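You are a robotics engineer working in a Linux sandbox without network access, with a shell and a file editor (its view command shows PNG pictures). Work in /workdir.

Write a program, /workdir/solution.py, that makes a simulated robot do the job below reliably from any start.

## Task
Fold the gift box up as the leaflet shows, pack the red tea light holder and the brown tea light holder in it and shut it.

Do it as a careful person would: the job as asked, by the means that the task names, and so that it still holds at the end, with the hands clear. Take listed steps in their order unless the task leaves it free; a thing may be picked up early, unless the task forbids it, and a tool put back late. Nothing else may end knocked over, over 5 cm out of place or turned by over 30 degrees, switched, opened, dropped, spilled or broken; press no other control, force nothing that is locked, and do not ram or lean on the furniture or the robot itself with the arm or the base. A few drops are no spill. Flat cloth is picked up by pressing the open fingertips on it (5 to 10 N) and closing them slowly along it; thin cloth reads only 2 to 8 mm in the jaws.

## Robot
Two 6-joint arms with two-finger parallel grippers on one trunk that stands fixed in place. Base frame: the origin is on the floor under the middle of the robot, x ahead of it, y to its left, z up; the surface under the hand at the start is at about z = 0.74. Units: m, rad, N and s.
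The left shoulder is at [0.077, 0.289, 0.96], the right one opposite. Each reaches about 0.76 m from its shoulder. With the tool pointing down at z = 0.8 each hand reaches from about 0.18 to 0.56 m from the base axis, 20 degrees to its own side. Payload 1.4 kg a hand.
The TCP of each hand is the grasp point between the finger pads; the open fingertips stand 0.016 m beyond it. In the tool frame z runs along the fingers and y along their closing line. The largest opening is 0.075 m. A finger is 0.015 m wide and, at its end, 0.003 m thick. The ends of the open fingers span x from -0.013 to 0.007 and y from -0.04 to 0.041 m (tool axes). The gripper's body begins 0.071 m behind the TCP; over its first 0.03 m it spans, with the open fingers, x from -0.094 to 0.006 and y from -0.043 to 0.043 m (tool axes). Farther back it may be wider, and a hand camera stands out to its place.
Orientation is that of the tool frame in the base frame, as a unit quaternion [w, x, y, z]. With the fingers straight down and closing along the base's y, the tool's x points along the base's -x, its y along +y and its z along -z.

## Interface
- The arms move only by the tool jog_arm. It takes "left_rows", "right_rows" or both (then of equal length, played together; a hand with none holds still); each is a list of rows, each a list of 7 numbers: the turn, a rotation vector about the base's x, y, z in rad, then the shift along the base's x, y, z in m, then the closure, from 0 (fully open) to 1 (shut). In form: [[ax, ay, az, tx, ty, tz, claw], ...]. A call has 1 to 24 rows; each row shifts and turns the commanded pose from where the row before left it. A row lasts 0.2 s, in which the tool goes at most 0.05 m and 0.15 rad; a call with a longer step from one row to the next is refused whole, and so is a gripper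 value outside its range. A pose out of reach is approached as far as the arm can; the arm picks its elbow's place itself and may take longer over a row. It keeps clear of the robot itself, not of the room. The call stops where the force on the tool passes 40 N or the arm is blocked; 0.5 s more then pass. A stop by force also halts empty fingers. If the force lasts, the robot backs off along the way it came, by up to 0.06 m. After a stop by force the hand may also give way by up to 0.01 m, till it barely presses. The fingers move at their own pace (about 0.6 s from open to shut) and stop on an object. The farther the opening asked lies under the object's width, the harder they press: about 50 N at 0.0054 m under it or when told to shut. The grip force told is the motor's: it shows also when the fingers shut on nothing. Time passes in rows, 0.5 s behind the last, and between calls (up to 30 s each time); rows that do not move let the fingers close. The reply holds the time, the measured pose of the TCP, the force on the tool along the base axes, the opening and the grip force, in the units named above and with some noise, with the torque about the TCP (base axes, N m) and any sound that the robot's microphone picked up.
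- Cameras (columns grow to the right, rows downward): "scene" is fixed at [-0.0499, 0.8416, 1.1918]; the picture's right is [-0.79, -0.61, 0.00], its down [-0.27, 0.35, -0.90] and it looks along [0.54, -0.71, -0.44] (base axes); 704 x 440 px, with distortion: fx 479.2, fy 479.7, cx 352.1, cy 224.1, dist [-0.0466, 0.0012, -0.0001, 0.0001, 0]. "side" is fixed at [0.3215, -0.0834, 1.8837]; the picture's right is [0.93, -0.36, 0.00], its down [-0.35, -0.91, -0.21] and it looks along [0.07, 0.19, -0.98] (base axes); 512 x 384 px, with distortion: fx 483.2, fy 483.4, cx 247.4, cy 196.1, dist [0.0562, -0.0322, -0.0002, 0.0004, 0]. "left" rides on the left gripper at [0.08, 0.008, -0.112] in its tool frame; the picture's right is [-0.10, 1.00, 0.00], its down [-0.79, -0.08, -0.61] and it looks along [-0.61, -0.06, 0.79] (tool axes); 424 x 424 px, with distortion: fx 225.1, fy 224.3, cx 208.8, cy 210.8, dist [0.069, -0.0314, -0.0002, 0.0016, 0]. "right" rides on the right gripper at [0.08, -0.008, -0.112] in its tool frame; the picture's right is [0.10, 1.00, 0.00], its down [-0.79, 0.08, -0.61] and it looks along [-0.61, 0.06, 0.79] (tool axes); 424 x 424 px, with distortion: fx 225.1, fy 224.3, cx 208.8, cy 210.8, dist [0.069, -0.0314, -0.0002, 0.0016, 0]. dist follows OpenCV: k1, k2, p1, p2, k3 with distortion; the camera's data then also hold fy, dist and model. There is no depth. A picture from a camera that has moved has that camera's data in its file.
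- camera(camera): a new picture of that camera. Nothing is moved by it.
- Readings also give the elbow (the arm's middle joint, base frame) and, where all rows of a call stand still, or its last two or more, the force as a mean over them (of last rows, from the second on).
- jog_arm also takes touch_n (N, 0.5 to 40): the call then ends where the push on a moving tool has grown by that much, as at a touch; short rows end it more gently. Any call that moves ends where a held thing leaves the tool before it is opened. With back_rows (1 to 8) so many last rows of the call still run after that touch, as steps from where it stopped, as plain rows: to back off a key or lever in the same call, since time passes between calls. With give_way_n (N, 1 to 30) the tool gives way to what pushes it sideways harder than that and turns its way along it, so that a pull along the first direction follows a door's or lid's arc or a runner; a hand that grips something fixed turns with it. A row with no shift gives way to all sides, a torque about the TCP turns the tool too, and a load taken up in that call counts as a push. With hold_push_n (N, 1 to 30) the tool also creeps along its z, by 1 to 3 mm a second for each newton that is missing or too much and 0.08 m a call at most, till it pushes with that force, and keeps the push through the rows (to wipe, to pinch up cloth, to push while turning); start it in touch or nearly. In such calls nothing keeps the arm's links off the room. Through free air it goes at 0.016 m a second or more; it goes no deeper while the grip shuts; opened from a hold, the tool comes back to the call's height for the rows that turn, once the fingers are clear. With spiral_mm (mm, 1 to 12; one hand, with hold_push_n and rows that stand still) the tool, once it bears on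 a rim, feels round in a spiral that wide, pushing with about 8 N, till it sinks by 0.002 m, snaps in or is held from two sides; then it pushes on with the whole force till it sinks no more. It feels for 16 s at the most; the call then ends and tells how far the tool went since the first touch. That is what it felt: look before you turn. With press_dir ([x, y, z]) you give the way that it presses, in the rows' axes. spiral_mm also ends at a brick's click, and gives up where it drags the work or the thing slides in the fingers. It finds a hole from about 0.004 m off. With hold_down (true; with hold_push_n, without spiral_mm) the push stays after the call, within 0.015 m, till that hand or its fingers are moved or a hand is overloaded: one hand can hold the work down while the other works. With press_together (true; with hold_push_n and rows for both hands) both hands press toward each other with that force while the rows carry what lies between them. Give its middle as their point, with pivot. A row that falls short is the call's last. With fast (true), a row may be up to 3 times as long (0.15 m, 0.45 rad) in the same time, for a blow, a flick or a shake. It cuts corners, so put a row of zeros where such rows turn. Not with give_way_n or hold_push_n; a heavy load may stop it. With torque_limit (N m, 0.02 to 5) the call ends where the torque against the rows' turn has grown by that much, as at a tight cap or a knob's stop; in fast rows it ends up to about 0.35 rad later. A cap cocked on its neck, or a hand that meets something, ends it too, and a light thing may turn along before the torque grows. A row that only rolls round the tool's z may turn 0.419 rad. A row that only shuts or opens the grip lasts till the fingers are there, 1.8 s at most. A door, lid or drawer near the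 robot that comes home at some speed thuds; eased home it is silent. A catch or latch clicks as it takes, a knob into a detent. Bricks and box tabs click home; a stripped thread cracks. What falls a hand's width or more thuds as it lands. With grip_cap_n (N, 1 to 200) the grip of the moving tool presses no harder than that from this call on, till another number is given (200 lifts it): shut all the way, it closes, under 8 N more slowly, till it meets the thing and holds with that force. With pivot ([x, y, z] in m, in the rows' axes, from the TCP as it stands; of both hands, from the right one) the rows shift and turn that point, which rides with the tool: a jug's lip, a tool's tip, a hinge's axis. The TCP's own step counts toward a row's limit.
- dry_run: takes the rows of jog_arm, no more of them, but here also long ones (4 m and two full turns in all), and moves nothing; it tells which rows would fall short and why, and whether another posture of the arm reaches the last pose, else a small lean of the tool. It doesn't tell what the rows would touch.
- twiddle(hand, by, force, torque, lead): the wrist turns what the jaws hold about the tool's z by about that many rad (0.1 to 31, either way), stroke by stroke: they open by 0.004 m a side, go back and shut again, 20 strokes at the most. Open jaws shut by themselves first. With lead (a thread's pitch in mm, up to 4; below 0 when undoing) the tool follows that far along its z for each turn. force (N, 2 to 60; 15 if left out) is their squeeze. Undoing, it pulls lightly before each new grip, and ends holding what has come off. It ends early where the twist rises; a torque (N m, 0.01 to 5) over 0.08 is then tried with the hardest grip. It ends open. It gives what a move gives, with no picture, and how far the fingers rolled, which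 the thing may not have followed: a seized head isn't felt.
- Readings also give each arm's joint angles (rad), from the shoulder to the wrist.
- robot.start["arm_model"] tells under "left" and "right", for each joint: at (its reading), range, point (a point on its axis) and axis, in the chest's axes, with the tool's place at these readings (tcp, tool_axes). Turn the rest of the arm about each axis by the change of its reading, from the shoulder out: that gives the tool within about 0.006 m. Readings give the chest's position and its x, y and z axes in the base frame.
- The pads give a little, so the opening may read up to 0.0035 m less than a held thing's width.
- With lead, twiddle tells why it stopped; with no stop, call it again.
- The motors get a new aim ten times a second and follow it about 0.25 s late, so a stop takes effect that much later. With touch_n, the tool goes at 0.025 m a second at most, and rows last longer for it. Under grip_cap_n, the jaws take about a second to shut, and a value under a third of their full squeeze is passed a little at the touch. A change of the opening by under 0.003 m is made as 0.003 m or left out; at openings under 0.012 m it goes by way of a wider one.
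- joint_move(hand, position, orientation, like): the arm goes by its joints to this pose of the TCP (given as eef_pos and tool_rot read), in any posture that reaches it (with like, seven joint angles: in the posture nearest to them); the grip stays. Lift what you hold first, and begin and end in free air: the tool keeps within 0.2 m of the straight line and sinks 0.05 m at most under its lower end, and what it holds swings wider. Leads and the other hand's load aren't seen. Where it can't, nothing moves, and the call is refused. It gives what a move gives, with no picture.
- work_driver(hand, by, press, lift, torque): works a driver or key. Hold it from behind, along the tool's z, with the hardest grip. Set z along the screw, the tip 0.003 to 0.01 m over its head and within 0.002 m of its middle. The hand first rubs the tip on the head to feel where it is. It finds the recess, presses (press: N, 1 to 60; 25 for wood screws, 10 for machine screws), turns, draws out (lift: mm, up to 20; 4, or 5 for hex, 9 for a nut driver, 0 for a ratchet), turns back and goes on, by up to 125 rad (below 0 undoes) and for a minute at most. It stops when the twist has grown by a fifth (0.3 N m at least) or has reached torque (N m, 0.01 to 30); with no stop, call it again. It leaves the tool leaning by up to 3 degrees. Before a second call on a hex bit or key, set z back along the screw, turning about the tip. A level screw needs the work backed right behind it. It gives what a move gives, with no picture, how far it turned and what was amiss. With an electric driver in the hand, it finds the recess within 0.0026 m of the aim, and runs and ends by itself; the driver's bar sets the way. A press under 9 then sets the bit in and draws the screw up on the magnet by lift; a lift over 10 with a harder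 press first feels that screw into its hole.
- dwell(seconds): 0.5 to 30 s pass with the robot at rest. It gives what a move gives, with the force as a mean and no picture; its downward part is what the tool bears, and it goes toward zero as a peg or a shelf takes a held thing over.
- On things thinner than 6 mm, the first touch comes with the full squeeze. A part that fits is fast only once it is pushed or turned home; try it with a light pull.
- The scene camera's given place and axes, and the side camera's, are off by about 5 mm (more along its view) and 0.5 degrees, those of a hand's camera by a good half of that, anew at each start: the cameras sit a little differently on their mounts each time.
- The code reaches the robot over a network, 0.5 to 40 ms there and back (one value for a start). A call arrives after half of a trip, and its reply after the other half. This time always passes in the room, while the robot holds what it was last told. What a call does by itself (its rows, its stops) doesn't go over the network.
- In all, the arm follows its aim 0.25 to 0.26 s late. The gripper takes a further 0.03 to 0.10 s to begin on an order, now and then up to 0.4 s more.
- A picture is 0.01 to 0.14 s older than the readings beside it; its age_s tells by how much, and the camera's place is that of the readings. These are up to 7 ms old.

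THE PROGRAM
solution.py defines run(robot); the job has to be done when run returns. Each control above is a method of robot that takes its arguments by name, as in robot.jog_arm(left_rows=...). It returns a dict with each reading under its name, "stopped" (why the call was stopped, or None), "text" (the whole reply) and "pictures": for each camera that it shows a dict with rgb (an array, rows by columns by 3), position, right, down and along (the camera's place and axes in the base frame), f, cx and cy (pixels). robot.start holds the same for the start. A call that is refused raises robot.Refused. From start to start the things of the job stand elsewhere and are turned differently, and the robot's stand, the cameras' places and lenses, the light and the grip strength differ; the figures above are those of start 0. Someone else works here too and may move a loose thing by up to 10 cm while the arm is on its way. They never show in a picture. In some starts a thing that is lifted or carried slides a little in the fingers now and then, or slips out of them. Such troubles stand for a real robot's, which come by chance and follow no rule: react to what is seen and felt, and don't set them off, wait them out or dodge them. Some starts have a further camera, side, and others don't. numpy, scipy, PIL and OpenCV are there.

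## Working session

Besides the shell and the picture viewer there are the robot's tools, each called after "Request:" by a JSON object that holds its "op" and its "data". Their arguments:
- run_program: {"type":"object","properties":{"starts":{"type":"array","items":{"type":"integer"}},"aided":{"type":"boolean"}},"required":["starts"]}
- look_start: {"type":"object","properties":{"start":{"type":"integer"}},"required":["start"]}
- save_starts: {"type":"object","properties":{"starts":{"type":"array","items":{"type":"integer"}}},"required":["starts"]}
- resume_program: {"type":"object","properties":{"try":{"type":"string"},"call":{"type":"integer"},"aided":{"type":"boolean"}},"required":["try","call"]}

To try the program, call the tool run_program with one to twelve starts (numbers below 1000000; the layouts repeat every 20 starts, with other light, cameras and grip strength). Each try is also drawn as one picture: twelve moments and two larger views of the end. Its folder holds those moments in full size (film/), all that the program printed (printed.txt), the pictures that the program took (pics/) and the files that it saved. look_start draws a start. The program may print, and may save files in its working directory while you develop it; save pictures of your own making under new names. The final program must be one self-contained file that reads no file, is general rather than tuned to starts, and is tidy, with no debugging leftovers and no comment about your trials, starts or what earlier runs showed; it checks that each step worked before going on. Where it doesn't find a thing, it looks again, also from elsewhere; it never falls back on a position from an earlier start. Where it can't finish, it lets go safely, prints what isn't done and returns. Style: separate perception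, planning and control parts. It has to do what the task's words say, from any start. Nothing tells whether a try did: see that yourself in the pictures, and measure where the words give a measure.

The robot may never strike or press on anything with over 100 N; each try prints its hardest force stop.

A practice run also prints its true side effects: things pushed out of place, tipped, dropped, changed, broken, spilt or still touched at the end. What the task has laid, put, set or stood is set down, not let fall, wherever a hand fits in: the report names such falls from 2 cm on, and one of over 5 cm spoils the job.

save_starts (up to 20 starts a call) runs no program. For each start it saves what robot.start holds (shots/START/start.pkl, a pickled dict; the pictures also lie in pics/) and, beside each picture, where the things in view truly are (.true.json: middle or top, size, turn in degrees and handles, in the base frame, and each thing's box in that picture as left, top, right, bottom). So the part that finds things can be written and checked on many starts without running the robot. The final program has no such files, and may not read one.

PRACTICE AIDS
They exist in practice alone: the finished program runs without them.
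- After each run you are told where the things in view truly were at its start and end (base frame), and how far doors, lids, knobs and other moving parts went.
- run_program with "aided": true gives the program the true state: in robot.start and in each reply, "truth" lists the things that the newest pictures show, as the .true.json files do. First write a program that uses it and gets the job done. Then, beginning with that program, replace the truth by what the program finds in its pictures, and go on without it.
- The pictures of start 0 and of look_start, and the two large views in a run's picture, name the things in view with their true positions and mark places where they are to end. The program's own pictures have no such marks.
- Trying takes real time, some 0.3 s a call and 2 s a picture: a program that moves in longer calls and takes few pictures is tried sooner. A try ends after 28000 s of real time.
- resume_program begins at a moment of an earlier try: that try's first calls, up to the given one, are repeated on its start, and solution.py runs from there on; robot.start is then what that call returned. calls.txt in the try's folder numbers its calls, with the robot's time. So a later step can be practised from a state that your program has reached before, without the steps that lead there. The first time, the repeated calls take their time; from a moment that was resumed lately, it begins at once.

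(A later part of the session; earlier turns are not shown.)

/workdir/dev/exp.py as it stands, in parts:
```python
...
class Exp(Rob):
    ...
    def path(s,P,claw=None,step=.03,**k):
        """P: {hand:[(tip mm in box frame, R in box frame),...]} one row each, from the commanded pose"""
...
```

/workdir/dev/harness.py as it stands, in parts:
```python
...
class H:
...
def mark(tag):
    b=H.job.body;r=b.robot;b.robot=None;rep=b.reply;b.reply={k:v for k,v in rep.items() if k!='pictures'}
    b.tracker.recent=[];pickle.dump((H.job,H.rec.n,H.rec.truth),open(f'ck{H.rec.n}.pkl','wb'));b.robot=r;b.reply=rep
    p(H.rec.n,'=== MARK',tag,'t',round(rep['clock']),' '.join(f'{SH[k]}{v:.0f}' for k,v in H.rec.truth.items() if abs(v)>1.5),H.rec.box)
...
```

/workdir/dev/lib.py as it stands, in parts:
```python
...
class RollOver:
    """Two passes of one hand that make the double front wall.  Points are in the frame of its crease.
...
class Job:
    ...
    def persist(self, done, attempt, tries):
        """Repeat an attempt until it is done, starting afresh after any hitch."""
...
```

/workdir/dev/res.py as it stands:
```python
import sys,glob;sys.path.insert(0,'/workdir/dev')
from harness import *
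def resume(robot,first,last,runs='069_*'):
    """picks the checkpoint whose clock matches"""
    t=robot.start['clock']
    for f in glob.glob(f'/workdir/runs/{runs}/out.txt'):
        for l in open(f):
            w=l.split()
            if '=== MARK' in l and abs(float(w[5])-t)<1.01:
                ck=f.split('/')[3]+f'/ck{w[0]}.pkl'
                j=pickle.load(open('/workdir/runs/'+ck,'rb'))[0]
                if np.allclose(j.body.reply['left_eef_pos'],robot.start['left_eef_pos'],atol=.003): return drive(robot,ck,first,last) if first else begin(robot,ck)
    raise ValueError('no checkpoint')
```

```bash
cd /workdir; for n in 40 54 57 43; do echo "## $n"; tools/f 087_start$n | grep -E "squeezed|rocked|eased" | head -12 | sed -E 's/ [LR]F?[0-9]+//g; s/^[0-9]+ (.)[a-z]+( [0-9])? \| [lr]/\1/; s/\[ */[/g; s/  +/ /g; s/ \|//; s/ \[\(.*heard.*/ CLICK/' | paste - - - | cut -c1-190; done
```

```text
## 40
s [1. -76.4 7.5] F[0 2 1] w8 g51 F90 T69 I111	r [-0.1 -77.1 7.6] F[1 2 -9] w9 g50 F90 T72 I108	e [1.6 -80.4 7.9] F[0 2 0] w17 g1 F90 T70 I109
s [1.7 -76.2 10. ] F[0 2 -1] w9 g36 F90 T71 I109	r [1.2 -77. 9.6] F[1 2 -9] w9 g38 F90 T74 I106	e [1.6 -80.5 9.8] F[0 2 0] w16 g1 F90 T70 I109
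s [2. -75.8 11.1] F[0 2 -1] w8 g50 F90 T69 I111	r [1.5 -76.7 11.2] F[1 2 -10] w9 g49 F90 T73 I107	e [1.9 -80.8 11.3] F[0 3 -1] w16 g3 F89 T71 I99
s [2.7 -75.7 11.8] F[0 3 -3] w8 g50 F90 T69 I111	r [1.9 -76.8 11.6] F[1 2 -11] w9 g50 F90 T72 I108	e [2.1 -81.3 12.1] F[0 3 -2] w14 g4 F89 T72 I100
## 54
s [-19.7 -75.7 12.5] F[0 2 -4] w9 g56 I110 T70 F90	r [-19.4 -75.9 14.1] F[-1 1 -14] w9 g56 I106 T75 F90	e [-18.7 -80.1 11.2] F[0 3 -4] w16 g1 I109 T70 F90
s [-18.7 -75.7 10.8] F[0 2 -3] w8 g56 I111 T70 F90	r [-18.3 -75.8 12.6] F[-1 1 -14] w9 g56 I107 T73 F90	e [-18.1 -80.3 10.9] F[0 2 -3] w16 g8 I98 T73 F89
s [-17.8 -75.5 11.1] F[0 3 -3] w9 g23 I111 T69 F90	r [-17.8 -76. 12.8] F[-1 1 -14] w9 g55 I107 T73 F90	e [-17.7 -80.4 10.9] F[0 3 -4] w15 g6 I99 T72 F90
s [-17.7 -75.3 11.1] F[0 3 -3] w9 g26 I112 T68 F90	r [-17.1 -75.6 12.8] F[-1 2 -15] w9 g56 I107 T73 F90	e [-17.3 -80.3 11.2] F[0 3 -4] w15 g6 I99 T73 F89
## 57
s [-2. -78.5 8.5] F[0 2 -1] w8 g39 I111 T69 F90	r [-2.7 -78.5 8.7] F[1 1 -10] w9 g41 I108 T72 F90	e [-1.2 -83. 7.6] F[0 3 0] w16 g2 I109 T70 F90
s [-1.1 -78.5 7.4] F[0 2 -1] w8 g55 I110 T70 F90	r [-1.7 -78.6 7.9] F[1 1 -9] w9 g55 I107 T73 F90	e [1.8 -82.6 6.2] F[0 3 0] w17 g3 I106 T73 F90
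s [2.2 -78.5 6.3] F[0 3 -1] w8 g55 I106 T74 F90	r [1.3 -78.7 6.6] F[1 2 -9] w9 g56 I104 T77 F90	e [2.6 -82.3 5.8] F[0 2 1] w17 g2 I104 T75 F90
s [2.6 -78.6 5.7] F[0 2 0] w8 g55 I105 T75 F90	r [1.9 -78.4 6.2] F[1 2 -9] w9 g55 I103 T77 F90	e [2.9 -82.6 5.6] F[0 2 1] w17 g2 I104 T75 F90
## 43
s [2.2 -78.2 5.5] F[0 2 1] w8 g41 I111 T69 F90	r [2. -79.1 7.1] F[1 1 -9] w9 g45 I108 T73 F90	e [2.5 -82.9 5.5] F[0 2 0] w16 g2 I103 T76 F90
s [2.4 -77.9 5.6] F[0 2 0] w8 g60 I103 T77 F90	r [2.4 -78.6 6.8] F[1 1 -9] w9 g60 I101 T80 F90 CLICK	e [2.5 -82. 5.9] F[0 2 0] w17 g2 I100 T78 F90
```

```bash
cd /workdir; cat > solution.py <<'E'
import sys;sys.path.insert(0,'/workdir/dev')
from res import *
class Stop(Exception): pass
@guarded
def run(robot):
    j=resume(robot,None,None,'087_*')
    orig=RollOver.squeezing
    def sq(self,site,*a):
        j.x=(self,site,H.last);mark('X');raise Stop
    ro=Job.roll_over
    def roll(self,*a):
        RollOver.squeezing=sq;ro(self,*a)
    Job.roll_over=roll
    try: j.persist(j.front_locked,j.make_front,3)
    except Stop: pass
E
```

```text
(no output)
```

Request:
{"op": "resume_program", "data": {"try": "087_start40", "call": 369, "aided": true}}

```text
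start 40: the program ran to its end; ended at 1304 s after 129 calls; force stops 0; side effects: gift is still touched; gift front is still touched; gift inner is still touched; picture: runs/088_start40/film.png
truly, at the start (base frame, m): gift box middle [0.386, 0.145, 0.741], turned 23.0 degrees; tea light holder middle [0.436, -0.12, 0.749], turned 142.0 degrees; gift box inside top [0.385, 0.147, 0.743], turned 23.0 degrees; tea light holder middle [0.593, -0.068, 0.749], turned -109.0 degrees; gift box left side middle [0.284, 0.101, 0.741], turned to 0.0 degrees (shut 90.0, open 0.0); gift box left back ear middle [0.243, 0.198, 0.741], turned to 0.0 degrees (shut 90.0, open 0.0); gift box back wall middle [0.344, 0.242, 0.741], turned to -0.0 degrees (shut 90.0, open 0.0); gift box left front ear middle [0.326, 0.003, 0.741], turned to -0.0 degrees (shut 90.0, open 0.0); gift box front wall middle [0.427, 0.048, 0.741], turned to -0.0 degrees (shut 90.0, open 0.0); gift box wall top middle [0.438, 0.023, 0.741], turned to -0.0 degrees (shut 90.0, open 0.0); mill collar middle [0.355, -0.338, 0.748], turned -90.0 degrees; gift box right side middle [0.487, 0.189, 0.741], turned to 0.0 degrees (shut 90.0, open 0.0); gift box left lid wing middle [0.211, 0.298, 0.741], turned to 0.0 degrees (shut 90.0, open 0.0); gift box inner wall middle [0.449, -0.002, 0.741], turned to 0.0 degrees (shut 90.0, open 0.0); gift box lid middle [0.304, 0.335, 0.741], turned to -0.0 degrees (shut 90.0, open 0.0); gift box right back ear middle [0.445, 0.285, 0.741], turned to 0.0 degrees (shut 90.0, open 0.0)
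truly, at the end (base frame, m): gift box middle [0.285, 0.101, 0.741], turned 0.0 degrees; tea light holder middle [0.436, -0.12, 0.749], turned 142.0 degrees; gift box inside top [0.285, 0.103, 0.743], turned 0.0 degrees; tea light holder middle [0.593, -0.068, 0.749], turned -109.0 degrees; gift box inner wall middle [0.285, 0.035, 0.768], turned to 63.6 degrees (shut 90.0, open 0.0); gift box front wall middle [0.285, 0.019, 0.766], turned to 89.0 degrees (shut 90.0, open 0.0); gift box wall top middle [0.285, 0.022, 0.789], turned to 92.6 degrees (shut 90.0, open 0.0); gift box back wall middle [0.285, 0.207, 0.741], turned to 0.3 degrees (shut 90.0, open 0.0); gift box left back ear middle [0.225, 0.182, 0.766], turned to 83.4 degrees (shut 90.0, open 0.0); gift box right front ear middle [0.343, 0.023, 0.766], turned to 89.6 degrees (shut 90.0, open 0.0); gift box left front ear middle [0.228, 0.022, 0.766], turned to 89.6 degrees (shut 90.0, open 0.0); gift box right back ear middle [0.345, 0.182, 0.766], turned to 83.6 degrees (shut 90.0, open 0.0); gift box left side middle [0.199, 0.101, 0.766], turned to 89.4 degrees (shut 90.0, open 0.0); gift box right side middle [0.372, 0.101, 0.766], turned to 89.4 degrees (shut 90.0, open 0.0); gift box lid middle [0.285, 0.307, 0.742], turned to -0.3 degrees (shut 90.0, open 0.0); gift box left lid wing middle [0.185, 0.31, 0.742], turned to 0.2 degrees (shut 90.0, open 0.0)
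truly, parts that move: gift box left side turns from 90 (shut) to 0 (open) degrees: 0 at the start, 0 to 146.7 on the way, 89.4 at the end; gift box left back ear turns from 90 (shut) to 0 (open) degrees: 0 at the start, -28 to 140.4 on the way, 83.4 at the end; gift box back wall turns from 90 (shut) to 0 (open) degrees: -0 at the start, -0.5 to 0.4 on the way, 0.3 at the end; gift box left front ear turns from 90 (shut) to 0 (open) degrees: -0 at the start, -28 to 140.1 on the way, 89.6 at the end; gift box front wall turns from 90 (shut) to 0 (open) degrees: -0 at the start, -0.1 to 90.7 on the way, 89 at the end; gift box wall top turns from 90 (shut) to 0 (open) degrees: -0 at the start, -0.1 to 92.6 on the way, 92.6 at the end; gift box right side turns from 90 (shut) to 0 (open) degrees: 0 at the start, 0 to 146.4 on the way, 89.4 at the end; gift box left lid wing turns from 90 (shut) to 0 (open) degrees: 0 at the start, 0 to 0.2 on the way, 0.2 at the end
```

```bash
cd /workdir; tools/f | tail -5
```

```text
496 fold | r [  1.3 -79.7  22.2] F[ 0  1 -5] w28 g2 | L89 LF90 F90 T88 R89 I58 RF90
497 fold | r [ -0.5 -80.2  10.4] F[ 0  1 -4] w28 g2 | L89 LF90 F89 T92 R89 I63 RF90
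498 fold | r [ -0.7 -80.    7.4] F[ 0  0 -3] w28 g1 | L89 LF90 F89 T93 R89 I64 RF90
498 === MARK X t 1304 L89 LF90 F89 T93 R89 I64 RF90 (285, 101, 0, 0.0, 0)
wall 114 clock 1304.5 n 498
```

```bash
cd /workdir && ls && wc -l src/* && cat solution.py
```

```text
dev
pics
runs
shots
solution.py
src
src_050
src_067
src_068
src_069
start0
tools
view
   225 src/10_geometry.py
   124 src/20_box.py
   548 src/30_tracker.py
   111 src/40_scene.py
   729 src/50_planning.py
   221 src/60_control.py
   646 src/70_job.py
  2604 total
import sys;sys.path.insert(0,'/workdir/dev')
from res import *
class Stop(Exception): pass
@guarded
def run(robot):
    j=resume(robot,None,None,'087_*')
    orig=RollOver.squeezing
    def sq(self,site,*a):
        j.x=(self,site,H.last);mark('X');raise Stop
    ro=Job.roll_over
    def roll(self,*a):
        RollOver.squeezing=sq;ro(self,*a)
    Job.roll_over=roll
    try: j.persist(j.front_locked,j.make_front,3)
    except Stop: pass
```

```bash
cd /workdir && cat src/70_job.py
```

```text
# ======================================================================================
# The job
# ======================================================================================

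def rest_angle(reached, held):
    """Where a crease comes to rest after having been bent to an angle and held there for a while."""
    return reached - (10 + 0.4 * reached) * (0.76 + 0.26 * np.exp(-held / 15))


# Angles, each with its spread, at which panels stand when the box is in a certain state.
FRONT_LOCKED = {"front wall": (89, 1.5), "wall top": (88, 1.5), "inner wall": (91, 1.5), "near side": (89, 2),
                "far side": (89, 2), "near front ear": (88, 3), "far front ear": (88, 3)}
FRONT_SPRUNG = {"front wall": (52, 5), "wall top": (54, 3), "inner wall": (55, 8)}
LID_SHUT = {"back wall": (88, 2), "lid": (91, 3), "flap": (89, 2)}
LID_SPRUNG = {"back wall": (55, 7), "lid": (55, 12), "flap": (60, 6)}


class Job:
    """The steps of the job, each repeated until the cameras bear it out."""

    def __init__(self, robot):
        self.body = Body(robot)
        self.tracker, self.planner, self.room = self.body.tracker, self.body.planner, self.body.planner.room
        self.holders = {}
        self.eyes = []
        self.guesses = [{}]
        self.rolled = False

    # ---- keeping track ---------------------------------------------------------------

    def survey(self):
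        """Find the blank, the holders and all else on the table, and learn the arms' reading errors."""
        body, tracker, views = self.body, self.tracker, []
        for side, way in (("right", -1), ("left", 1)):
            for x, y in ((250, 60), (480, 60), (480, 340), (250, 420), (380, 540)):
                with suppress(Halted):
                    views.append(body.view_of((x, way * y, TABLE), [side]))
        for view in views:
            body.place_view(view)
        if not tracker.discover(views):
            raise Unfinished("the blank was not found")
        for view in views:
            body.place_view(view)
        seen = [holder for view in views for holder in find_holders(view, np.array([400, -50, TABLE]), 400)]
        for holder in sorted(seen, key=lambda holder: holder.clarity):
            self.holders[holder.colour] = holder
        self.room.survey(views, tracker.panel_poses(), list(self.holders.values()))
        note("survey", *map(len, body.mount_shifts.values()), self.room.front, *[holder.foot for holder in self.holders.values()])

    def glance(self, side):
        """Bring the estimate up to date from a hand's camera; tells whether the box was recognised."""
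        return self.tracker.observe(self.body.view(side))

    def look(self, side):
        """As glance, but halts unless the box is seen about where it was."""
        before = self.tracker.box
        if not self.glance(side):
            raise Halted("the box was not recognised")
        if np.linalg.norm(self.tracker.box[:3, 3] - before[:3, 3]) > 20:
            raise Halted("the box has moved")

    def find_box(self):
        """Search for the box from above, from one place after another, and see which guess at its state holds."""
        tracker = self.tracker
        tracker.loosen(40, 12, [name for name in BLANK.names[1:] if tracker.angle(name) > 5], 3)
        for shift in ((0, 0, 0), (60, -60, 0), (-60, 60, 0), (60, 90, 0), (-60, -90, 0)):
            with suppress(Halted):
                view = self.body.view_of(tracker.box[:3, 3] + shift, distances=(380, 430, 330))
                if tracker.observe_either(view, self.guesses, search=130):
                    self.guesses, self.eyes = [{}], []
                    return
            tracker.loosen(0, 0, BLANK.names[1:], 4)
        raise Unfinished("the box was lost from sight")

    def inspect(self, *names):
        """Look at some panels from a place that suits them."""
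        body = self.body
        plan = inspection_plan(self.planner, names, body.lenses, {side: body.pose(side) for side in SIDES}, self.eyes)
        if plan.side is None:
            raise Halted("no place to look from")
        body.park(other(plan.side))
        body.travel(plan.side, plan.work.aims[0])
        self.eyes.append(place(plan.work.aims[0].pose, CAMERA))
        if not self.glance(plan.side):
            self.find_box()

    def review(self, *names):
        """Look at panels that have just been moved, from other places too if their angles stay in doubt."""
        self.eyes = []
        for _ in range(3):
            self.inspect(*names)
            if self.tracker.doubt(names[0]) < 3:
                break

    def measure(self, name):
        """Look at a panel from further places until the views together leave no doubt about its angle."""
        for _ in range(3):
            if name in self.tracker.unsure:
                self.inspect(name)
        return self.tracker.angle(name)

    def persist(self, done, attempt, tries):
        """Repeat an attempt until it is done, starting afresh after any hitch."""
        self.planner.missed = {side: [] for side in SIDES}
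        for left in range(tries, -1, -1):
            try:
                if done():
                    return
                if left:
                    attempt()
            except Halted as hitch:
                note("HITCH", hitch)
                for side in SIDES:
                    self.body.let_go(side)
                self.find_box()
        raise Unfinished(f"{tries} attempts have failed")

    def check_grip(self, side):
        if not 1.2 < self.body.opening(side) < 14:
            raise Halted("the jaws missed the card")

    # ---- making room -----------------------------------------------------------------

    def site(self, name):
        return BLANK.crease_frame(self.tracker.panel_poses(), name)

    def slide(self, motion, plan):
        """Take the box by a wall and slide it over the table."""
        body, tracker, side, pinch = self.body, self.tracker, plan.side, plan.work.choice
        goal = motion @ tracker.box
        note("slide", side, pinch, goal[:2, 3], np.degrees(np.arctan2(goal[1, 0], goal[0, 0])), plan.merit)
        body.park(other(side))
        body.travel(side, plan.work.aims[0])
        self.look(side)
        body.settle(side, pinch.aim(tracker, 34).raised(35))
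        body.settle(side, pinch.aim(tracker, 34), 8)
        held, motion = pinch.aim(tracker, 0), goal @ inverse(tracker.box)
        free = pinch.aim(tracker, 34).moved(motion)
        body.move(side, [held] * 6, grip=30)
        self.check_grip(side)
        aims = [held.raised(2).moved(part) for part in part_way(tracker.box, motion, np.linspace(0, 1, 9))]
        tracker.expect_box(goal, 6, 4)
        body.move(side, aims, 14)
        body.glide(side, [free, free, free, free.raised(60)], 12)
        self.review("floor")

    def clear_way(self, ways, to_beat):
        """Carry holders aside if a step would then have more room; tells whether one was in the way."""
        planner, cleared = self.planner, False
        self.room.furnish([])
        move = (np.eye(4),) if planner.choose(*ways()).merit > max(to_beat, 0.5) else relocation(planner, *ways(), to_beat)
        for holder in self.loose_holders() if move else ():
            if distances_from_box(self.tracker, [holder.foot], move[0])[0] < 50:
                self.room.furnish(self.others(holder.colour))
                spots = [(foot, max(110 - apart, 0) / 200 + np.linalg.norm(foot - holder.foot) / 1500)
                         for foot, apart in table_spots(planner, move[0])]
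                plan = carry_plan(planner, holder.foot, sorted(spots, key=lambda spot: spot[1])[:40])
                if plan.side:
                    self.carry_holder(holder.colour, plan)
                    self.find_holder(holder.colour)
                    cleared = True
        self.room.furnish(self.loose_holders())
        return cleared

    def arrange(self, ways, ample=0.5):
        """Plan a step, after making more room for it if need be: by sliding the box, or by moving holders."""
        plan = self.planner.choose(*ways())
        for _ in range(4):
            if plan.merit >= ample:
                break
            move = relocation(self.planner, *ways(), max(plan.merit + 0.15, -1))
            best = move[1].merit if move else plan.merit
            if best >= ample or not self.clear_way(ways, max(best + 0.2, -1)):
                if not move:
                    break
                self.slide(*move)
            plan = self.planner.choose(*ways())
        if plan.side is None:
            raise Unfinished("the arms have no room")
        note("plan", plan.side, plan.merit, plan.work.choice, plan.help and (plan.help.choice or place(inverse(self.tracker.box) @ plan.help.aims[1].pose, Z * TIP_Z)))
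        return plan

    def take_up(self, plan):
        """Pin the blank down with the helping hand and bring the working one into place."""
        body, side, before = self.body, other(plan.side), self.tracker.box
        body.travel(side, plan.help.aims[0])
        self.look(side)
        aim = plan.help.aims[1].moved(self.tracker.box @ inverse(before))
        body.settle(side, aim.raised(10))
        body.move(side, [replace(aim, force=-3 * Z)], 5)
        body.move(side, [aim], 9)
        body.travel(plan.side, plan.work.aims[0], make_way=False)
        self.look(plan.side)

    def unpin(self, side):
        self.body.glide(side, [self.body.here(side).raised(25)], 12)

    # ---- folding with one hand -------------------------------------------------------

    def bend(self, name):
        return self.tracker.angle(name) + self.tracker.angle("inner wall") * (name == "wall top")

    def stroke(self, side, name, stroke, goal, hold):
        """Swing a panel towards an angle with one hand and let it go again; tells how far it went, if it did."""
        body, tracker, site, start = self.body, self.tracker, self.site(name), self.bend(name)
        inset, roll, angle, held = stroke.inset(start), stroke.first_roll(start), start, 0
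        steep, press = start > stroke.STEEP, stroke.press
        touch = stroke.aim(site, inset, roll, OPEN, 3)
        try:
            body.glide(side, [stroke.aim(site, inset - 10, roll, OPEN).raised(h) for h in (60, 15)])
            body.settle(side, touch.raised(10))
            body.move(side, [touch], 5)
            body.move(side, [stroke.aim(site, inset, roll, OPEN, press)], 9)
            body.move(side, [stroke.aim(site, inset, roll, stroke.gap(inset, roll, start), press, 2,
                                        0 if steep else 6)], grip=16 if steep else stroke.grip)
            inset = -place(inverse(site) @ body.pose(side), fingertip(-stroke.flip, body.opening(side)))[0]
            note("grip", inset, body.opening(side))
            aims = []
            for roll, angle in stroke.course(inset, start, goal):
                aims.append(stroke.aim(site, inset, roll, stroke.gap(inset, roll, angle), press,
                                       *((3, 1) if steep else (4, 6))))
            body.move(side, aims, 12, slips=2)
            note("top", angle, aims[-1].opening)
            held = hold if angle > goal - 1 or name == "wall top" else 12
            body.wait(held)
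            body.move(side, [stroke.aim(site, inset, roll * 0.7, min(body.opening(side) + 25, OPEN), 12),
                             stroke.aim(site, inset, 0, OPEN, 8)], 12)
            body.glide(side, [stroke.aim(site, inset, 0, OPEN).raised(45)], 15)
            halted = False
        except Halted:
            body.let_go(side)
            halted = True
        tracker.expect_angle(name, max(rest_angle(angle, held), start) - start + tracker.angle(name), 10)
        tracker.loosen(4 + 8 * halted, 1.5 + 2 * halted, moving_with(name)[1:], 14 if angle > 110 and "side" in name else 1.5)
        self.review(name)
        return None if halted else angle

    def fold_up(self, name, low, goal, hold=25):
        """Crease a panel, by bending it towards a goal, until it rests at `low` degrees or more."""
        body, plan, setbacks, press = self.body, Plan(), [], 20

        def attempt():
            nonlocal goal, low, plan, press
            if plan.merit < 0.5 or not self.planner.still_fits(plan, name):
                plan = self.arrange(lambda: (stroke_options(self.planner, name, setbacks, press), None))
            body.park(other(plan.side))
            body.travel(plan.side, plan.work.choice.key_aims(self.site(name))[0])
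            self.look(plan.side)
            start = self.bend(name)
            reached = self.stroke(plan.side, name, plan.work.choice, *((goal, hold) if start > 48 or goal < 60 else (min(goal, 125), 3)))
            if reached and reached > goal - 1:
                goal += np.clip((low + 2 - self.bend(name)) / 0.7, 0, 7)
                low -= 0.7 * (start > low - 6)
            elif self.bend(name) < start + (0.5 if reached else 5):
                setbacks.append(plan.work.choice)
                plan, press = Plan(), 20 if reached else max(press - 2, 16)

        def done():
            if self.bend(name) >= low - 4:
                self.measure(name)
            return self.bend(name) >= low

        self.persist(done, attempt, 28)

    # ---- folding with both hands -----------------------------------------------------

    def twist(self, side, twist, hold):
        body, tracker = self.body, self.tracker
        site, start = twist.site(tracker, twist.name), tracker.angle(twist.name)
        rest = rest_angle(twist.limit, hold)
        body.settle(side, twist.aim(site, start, 34).raised(25))
        body.settle(side, twist.aim(site, start, 34), 8)
        body.move(side, [twist.aim(site, start, 0)] * 7, grip=15)
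        note("grip")
        self.check_grip(side)
        tracker.expect_angle(twist.name, (start + rest) / 2, 25)
        body.move(side, [twist.aim(site, angle, 0) for angle in np.linspace(start, twist.limit, 16)], 12)
        note("turned", twist.limit)
        body.wait(hold)
        body.move(side, [twist.aim(site, angle, 0) for angle in np.linspace(twist.limit, rest, 6)[1:]], 12)
        tracker.expect_angle(twist.name, rest, 8)
        tracker.loosen(1, 0.5, [BLANK.panels[twist.name].parent], 2)
        free = twist.aim(site, rest, 26)
        body.glide(side, [free, free, free, free.raised(50)], 12)

    def fold_ear(self, name, low=78, high=90):
        tracker, hold = self.tracker, 15
        goal = brentq(lambda a: rest_angle(a, hold) - (low + high) / 2, 0, 200)
        spots = [(x, y, abs(y) / 1200) for x in (-50, 0, 50) for y in (-105, -45, 45, 105, 180)]

        def attempt():
            nonlocal goal
            plan = self.arrange(lambda: (twist_options(self.planner, name, goal), pin_options(self.planner, spots, 9)))
            twist = plan.work.choice
            self.take_up(plan)
            self.twist(plan.side, twist, hold * (twist.limit == goal))
            self.unpin(other(plan.side))
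            self.review(name)
< truncated lines 301-336 >
...p", "inner wall"], 8)
        for angle in [*np.linspace(start, 93, 7)[1:], 93]:
            body.servo({side: fold.raising(site, angle)}, 10, 4)
            note("raised", angle)
        for aim in fold.folding(site):
            body.servo({side: aim}, 11, 4, grip=12)
            note("fold")
        for _ in range(6):
            body.move(side, [fold.squeezing(site, 0, body.wanted_opening[side], -1)] * 2, slips=3)
            body.move(side, [fold.squeezing(site, 0, 0, 2)] * 8, grip=60, slips=3)
            middle = place(inverse(site) @ body.pose(side), fingertip(0, 0.0))[0]
            note("squeezed")
            body.move(side, [fold.squeezing(site, roll, 0, 12) for roll in (0, 3, 3, 6, 6, 6, 6)], slips=3)
            note("rocked")
            body.move(side, [fold.squeezing(site, 0, opening, 2) for opening in (0, 0, 16, 16, 16, 16)], slips=3)
            note("eased", body.clicks)
            if body.clicks >= 2:
                break
        free = fold.aim(site, (11, 8), 0, 30)
        body.glide(side, [free, free, free.raised(60)], 12)
        if body.clicks:
            top = fold.pressing(site, middle, 0)
            body.settle(side, top.raised(10))
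            body.move(side, [fold.pressing(site, middle, press) for press in (3, 10, 16, 22, 22, 22, 22, 0)], 6)
            note("pressed")
            body.glide(side, [top.raised(30)], 12)

    def make_front(self):
        """Do the next pass on the front wall while the other hand pins the floor."""
        tracker, planner = self.tracker, self.planner
        bend = max(self.bend("wall top"), RollOver.READY * self.rolled)
        ready = bend >= RollOver.READY and tracker.angle("front wall") >= 25
        spots = [(x, y, y / 400) for x in (-35, 0, 35) for y in (20, 40, 58)]
        plan = self.arrange(lambda: (roll_over_options(planner, bend), pin_options(planner, spots, 20)))
        self.take_up(plan)
        tracker.loosen(0, 0, ["near front ear", "far front ear", "near side", "far side"], 3)
        if ready:
            self.rolled, self.guesses = True, [FRONT_LOCKED, FRONT_SPRUNG]
            self.roll_over(plan.side, plan.work.choice)
            self.unpin(other(plan.side))
            self.find_box()
        else:
            self.bend_over(plan.side, plan.work.choice)
            self.unpin(other(plan.side))
            self.review("inner wall", "front wall")
            self.measure("wall top")

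    def front_locked(self):
        return self.body.clicks and self.bend("wall top") > 165 and self.tracker.angle("front wall") > 80

    def elevation(self):
        return self.tracker.angle("back wall") + self.tracker.angle("lid")

    def lift_lid(self, side, swing):
        body, tracker, start, rest = self.body, self.tracker, self.elevation(), 14
        body.settle(side, swing.lifting(tracker, start, 26).backed(32))
        body.settle(side, swing.lifting(tracker, start, 26), 8)
        body.move(side, [swing.lifting(tracker, start, 0)] * 6, grip=30)
        self.check_grip(side)
        up, down = ([swing.lifting(tracker, a, 0) for a in np.linspace(*ends)]
                    for ends in ((start, swing.LIFT, 8), (swing.LIFT, rest, 5)))
        free = swing.lifting(tracker, rest, 45)
        tracker.expect_angle("back wall", rest, 5)
        tracker.expect_angle("lid", 0, 3)
        body.move(side, up, 12)
        body.wait(4)
        note("lifted")
        body.move(side, down, 12)
        body.glide(side, [free, free, free, Aim(free.backed(50).pose, OPEN)], 12)
        self.look(side)

    def push_lid_up(self, side, swing):
        body, tracker = self.body, self.tracker
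        aims = swing.pushing(self.site("back wall"), self.elevation())
        body.glide(side, [aims[0].raised(75)])
        body.settle(side, aims[0], 12)
        tracker.expect_angle("back wall", 44, 10)
        tracker.expect_angle("lid", 8, 4)
        body.move(side, aims[1:], 10)
        note("pushed")
        body.wait(12)
        back = rotate(tracker.box[:3, :3], Y)
        body.glide(side, [aims[-1].moved(frame(origin=back * 175 - Z * 15)),
                          aims[-1].moved(frame(origin=back * 200 + Z * 50))], 14)

    def raise_back(self):
        tracker, planner = self.tracker, self.planner
        spots = [(x, y, abs(y + 20) / 300) for x in (-35, 0, 35) for y in (-35, -22, -10)]
        plan = self.arrange(lambda: (swing_options(planner), planner.rate_card_room(
            pin_options(planner, spots, 20, (0, 11, 22, 34)), poses=posed(tracker, back_wall=90, lid=14))), 0.3)
        self.take_up(plan)
        if self.elevation() < 9:
            self.lift_lid(plan.side, plan.work.choice)
        if self.elevation() >= 9:
            self.push_lid_up(plan.side, plan.work.choice)
        self.unpin(other(plan.side))
        self.review("back wall", "lid")

    # ---- packing ---------------------------------------------------------------------

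    def in_box(self, holder):
        x, y, _ = place(inverse(self.tracker.box), holder.foot)
        return abs(x) < 60 and abs(y) < 55

    def spot_holder(self, colour, view, reach):
        """Bring a holder's place up to date from a view; tells whether it is seen there."""
        near = self.holders[colour].foot if colour in self.holders else np.array([400, -100, TABLE])
        seen = [holder for holder in find_holders(view, near, reach) if holder.colour == colour]
        if seen:
            self.holders[colour] = min(seen, key=lambda holder: np.linalg.norm(holder.foot - near))
        return bool(seen)

    def find_holder(self, colour):
        """Look for a holder where it last was, then all over the table."""
        last = [self.holders[colour].foot] if colour in self.holders else []
        for target in last + [self.tracker.box[:3, 3]] + list(product((270, 500), (-150, -350, 100, 350), [TABLE])):
            with suppress(Halted):
                if self.spot_holder(colour, self.body.view_of(target, distances=(330, 380, 430)), 400):
                    return
        raise Unfinished(f"the {colour} tea light holder was not found")

    def others(self, colour):
        return [holder for holder in self.holders.values() if holder.colour != colour]

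    def loose_holders(self):
        return [holder for holder in self.holders.values() if not self.in_box(holder)]

    def carry_holder(self, colour, plan):
        """Pick a holder up and set it down as planned."""
        body, side, pick, put = self.body, plan.side, plan.work.choice, plan.help.choice
        note("carry", side, plan.merit, pick, put)
        body.park(other(side))
        box = self.tracker.box
        if self.in_box(Holder(colour, put.foot, 0)):
            body.travel(side, put.aim(OPEN).raised(put.HOVER))
            self.look(side)
            put.foot = place(self.tracker.box @ inverse(box), put.foot)
        body.travel(side, pick.aim(OPEN).raised(pick.HOVER))
        for height in (pick.HOVER, 35):
            body.settle(side, pick.aim(OPEN).raised(height))
            if not self.spot_holder(colour, body.view(side), 60):
                return
            note("holder", self.holders[colour].foot - pick.foot)
            if np.linalg.norm(self.holders[colour].foot - pick.foot) > 30:
                return
            pick.foot = self.holders[colour].foot
        body.settle(side, pick.aim(OPEN).raised(25))
        body.move(side, [pick.aim(OPEN, 3)], 6)
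        note("down")
        body.move(side, [pick.aim(40, 1)] * 6, grip=30)
        note("gripped")
        if not 2 * HOLDER_RADIUS - 6 < body.opening(side) < 2 * HOLDER_RADIUS + 3:
            return body.let_go(side)
        body.glide(side, [pick.aim(40).raised(pick.HOVER)], 15)
        body.travel(side, put.aim(40).raised(put.HOVER), make_way=False)
        body.settle(side, put.aim(40).raised(60))
        body.settle(side, put.aim(40).raised(12), 12)
        body.move(side, [put.aim(40, 4)], 5)
        note("set")
        self.holders[colour].foot = put.foot
        loose = put.aim(put.LOOSE)
        body.glide(side, [replace(loose, force=-2 * Z)] * 3 + [loose.raised(put.HOVER)], 12)

    def pack(self, colour):
        planner = self.planner

        def attempt():
            foot, others = self.holders[colour].foot, self.others(colour)
            self.room.furnish(others)
            inside = box_spots(self.tracker, others)
            plan = carry_plan(planner, foot, inside)
            if plan.merit < 0.3:
                onward = [(spot, 1 - carry_plan(planner, spot, inside[::3]).merit)
                          for spot, _ in table_spots(planner)[:40:4]]
                relay = carry_plan(planner, foot, [spot for spot in onward if spot[1] < 1])
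                plan = relay if relay.merit > plan.merit + 0.1 else plan
            if plan.side is None:
                raise Unfinished(f"the {colour} tea light holder is out of reach")
            self.carry_holder(colour, plan)

        def done():
            self.find_holder(colour)
            self.room.furnish(self.loose_holders())
            return self.in_box(self.holders[colour])

        self.persist(done, attempt, 7)

    # ---- shutting --------------------------------------------------------------------

    def gape(self):
        return 180 - self.elevation()

    def lower_lid(self, plan):
        """Swing the lid down until its flap stands just above the front wall."""
        body, tracker = self.body, self.tracker
        rear, front, straddle, tuck = plan.side, other(plan.side), plan.work.choice, plan.help.choice
        body.park(rear)
        body.travel(front, plan.help.aims[0])
        self.look(front)
        site = self.site("back wall")
        body.settle(front, tuck.stop(site, 0, 10), 10)
        body.move(front, [tuck.stop(site)])
        body.travel(rear, straddle.behind(site, tracker), make_way=False)
        self.look(rear)
        site = self.site("back wall")
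        tracker.expect_angle("back wall", 60, 10)
        tracker.expect_angle("lid", 50, 15)
        for gape in (110, 90, 75, 60, 45, 35, 28):
            body.move_together({front: [tuck.stop(site, 2)], rear: [straddle.on_lid(site, gape, 3)]}, 10)
            both("gape", gape)
        body.wait(8)
        backing = straddle.on_lid(site, 21, 2, 0.0)
        body.move(rear, [replace(backing, opening=backing.opening - 6)] * 3)
        both("backed")
        body.glide(front, [body.here(front).backed(25), tuck.on_flap(site, 25, 60, 0, 22)], 12)
        tracker.expect_angle("back wall", 88, 2)
        tracker.expect_angle("lid", 70, 5)
        tracker.loosen(4, 1.5, ["flap"], 2)
        self.glance(front)
        for _ in range(3):
            if 19 < self.gape() < 24:
                break
            lift = np.clip(21.5 - self.gape(), -10, 10)
            body.move(rear, [body.holding[rear].moved(frame(origin=Z * lift))] * 2)
            both("trimmed", lift)
            tracker.expect_angle("lid", tracker.angle("lid") - lift, 3)
            tracker.loosen(1, 0.3, ["back wall"], 1)
            self.glance(front)

    def tuck_flap(self, plan):
        """Push the flap in over the front wall and lower the lid after it."""
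        body, tracker, rear, front, tuck = self.body, self.tracker, plan.side, other(plan.side), plan.help.choice
        site, gape = self.site("back wall"), self.gape()
        hold = replace(body.here(rear), point=plan.work.aims[-1].point)
        body.settle(front, tuck.on_flap(site, gape, 60, 0, 6), 8)
        for angle in (70, 85, 100, 112, 112):
            body.servo({rear: hold, front: tuck.on_flap(site, gape - 1, angle)}, 6)
            both("push", gape, angle)
        for share in (0.3, 0.6, 0.9, 1, 1):
            body.servo({rear: hold.raised(-share * (gape - 7)),
                        front: tuck.on_flap(site, gape - 1 - share * (gape - 17), 112 - 5 * share)}, 11)
            both("down", share)
        body.glide(front, [body.here(front).backed(12), tuck.on_flap(site, 25, 60, 0, 22)], 8)
        tracker.expect_angle("lid", 82, 4)
        tracker.expect_angle("flap", 90, 3)
        tracker.loosen(4, 1.5, ["back wall"], 2)
        self.glance(front)

    def press_lid(self, plan):
        body, rear, front, tuck = self.body, plan.side, other(plan.side), plan.help.choice
        site = self.site("back wall")
        body.glide(front, [tuck.on_lid(site, 55), tuck.on_lid(site, 30)], 12)
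        for height in (15, 5, 1, 1):
            body.servo({front: tuck.on_lid(site, height)}, 10)
            both("press", height)
        free = Aim(body.pose(rear), OPEN)
        body.glide(rear, [free, free, free.raised(70)])
        body.wait(15)
        both("held")
        body.glide(front, [body.here(front).raised(50)], 12)
        self.tracker.expect_angles(LID_SHUT)

    def shut(self):
        plan = self.arrange(lambda: (straddle_options(self.planner), tuck_options(self.planner)))
        self.guesses = [{}, LID_SPRUNG]
        self.lower_lid(plan)
        self.tuck_flap(plan)
        self.press_lid(plan)
        self.find_box()
        self.tracker.loosen(0, 0, ["lid"], 5)
        self.measure("lid")

    def steps(self):
        """The whole job: for each step what it achieves, and the action."""
        planner, persist = self.planner, self.persist
        yield "find the blank", self.survey
        for name in sorted(("near side", "far side"), key=lambda n: -planner.choose(stroke_options(planner, n)).merit):
            yield f"fold the {name} up", partial(self.fold_up, name, 84, 148, 60)
        yield "lift the inner wall's edge off the table", partial(self.fold_up, "wall top", 11, 50, 20)
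        for name in ("near front ear", "far front ear", "near back ear", "far back ear"):
            yield f"fold the {name} in", partial(self.fold_ear, name)
        yield "fold the front wall up and lock it", partial(persist, self.front_locked, self.make_front, 7)
        for name in ("far wing", "near wing"):
            yield f"fold the {name} in", partial(self.fold_up, name, 91, 157)
        yield "fold the flap in", partial(self.fold_up, "flap", 58, 114, 5)
        yield "raise the back wall", partial(persist, lambda: self.elevation() > 38, self.raise_back, 4)
        for colour in ("red", "brown"):
            yield f"pack the {colour} tea light holder", partial(self.pack, colour)
        yield "shut the lid", partial(persist, lambda: self.gape() < 6, self.shut, 5)

    def withdraw(self):
        """Take both hands clear of everything."""
        for side in SIDES:
            self.body.let_go(side)
            with suppress(Halted):
                self.body.park(side)


def run(robot):
    job = Job(robot)
    steps = job.steps()
    for what, action in steps:
        try:
            action()
        except (Unfinished, Halted, robot.Refused) as reason:
            print(f"Could not {what}: {reason}.")
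            print("Also not done:", ", ".join(what for what, _ in steps) or "nothing")
            break
    else:
        print("The box is folded, packed and shut.")
    job.withdraw()
```

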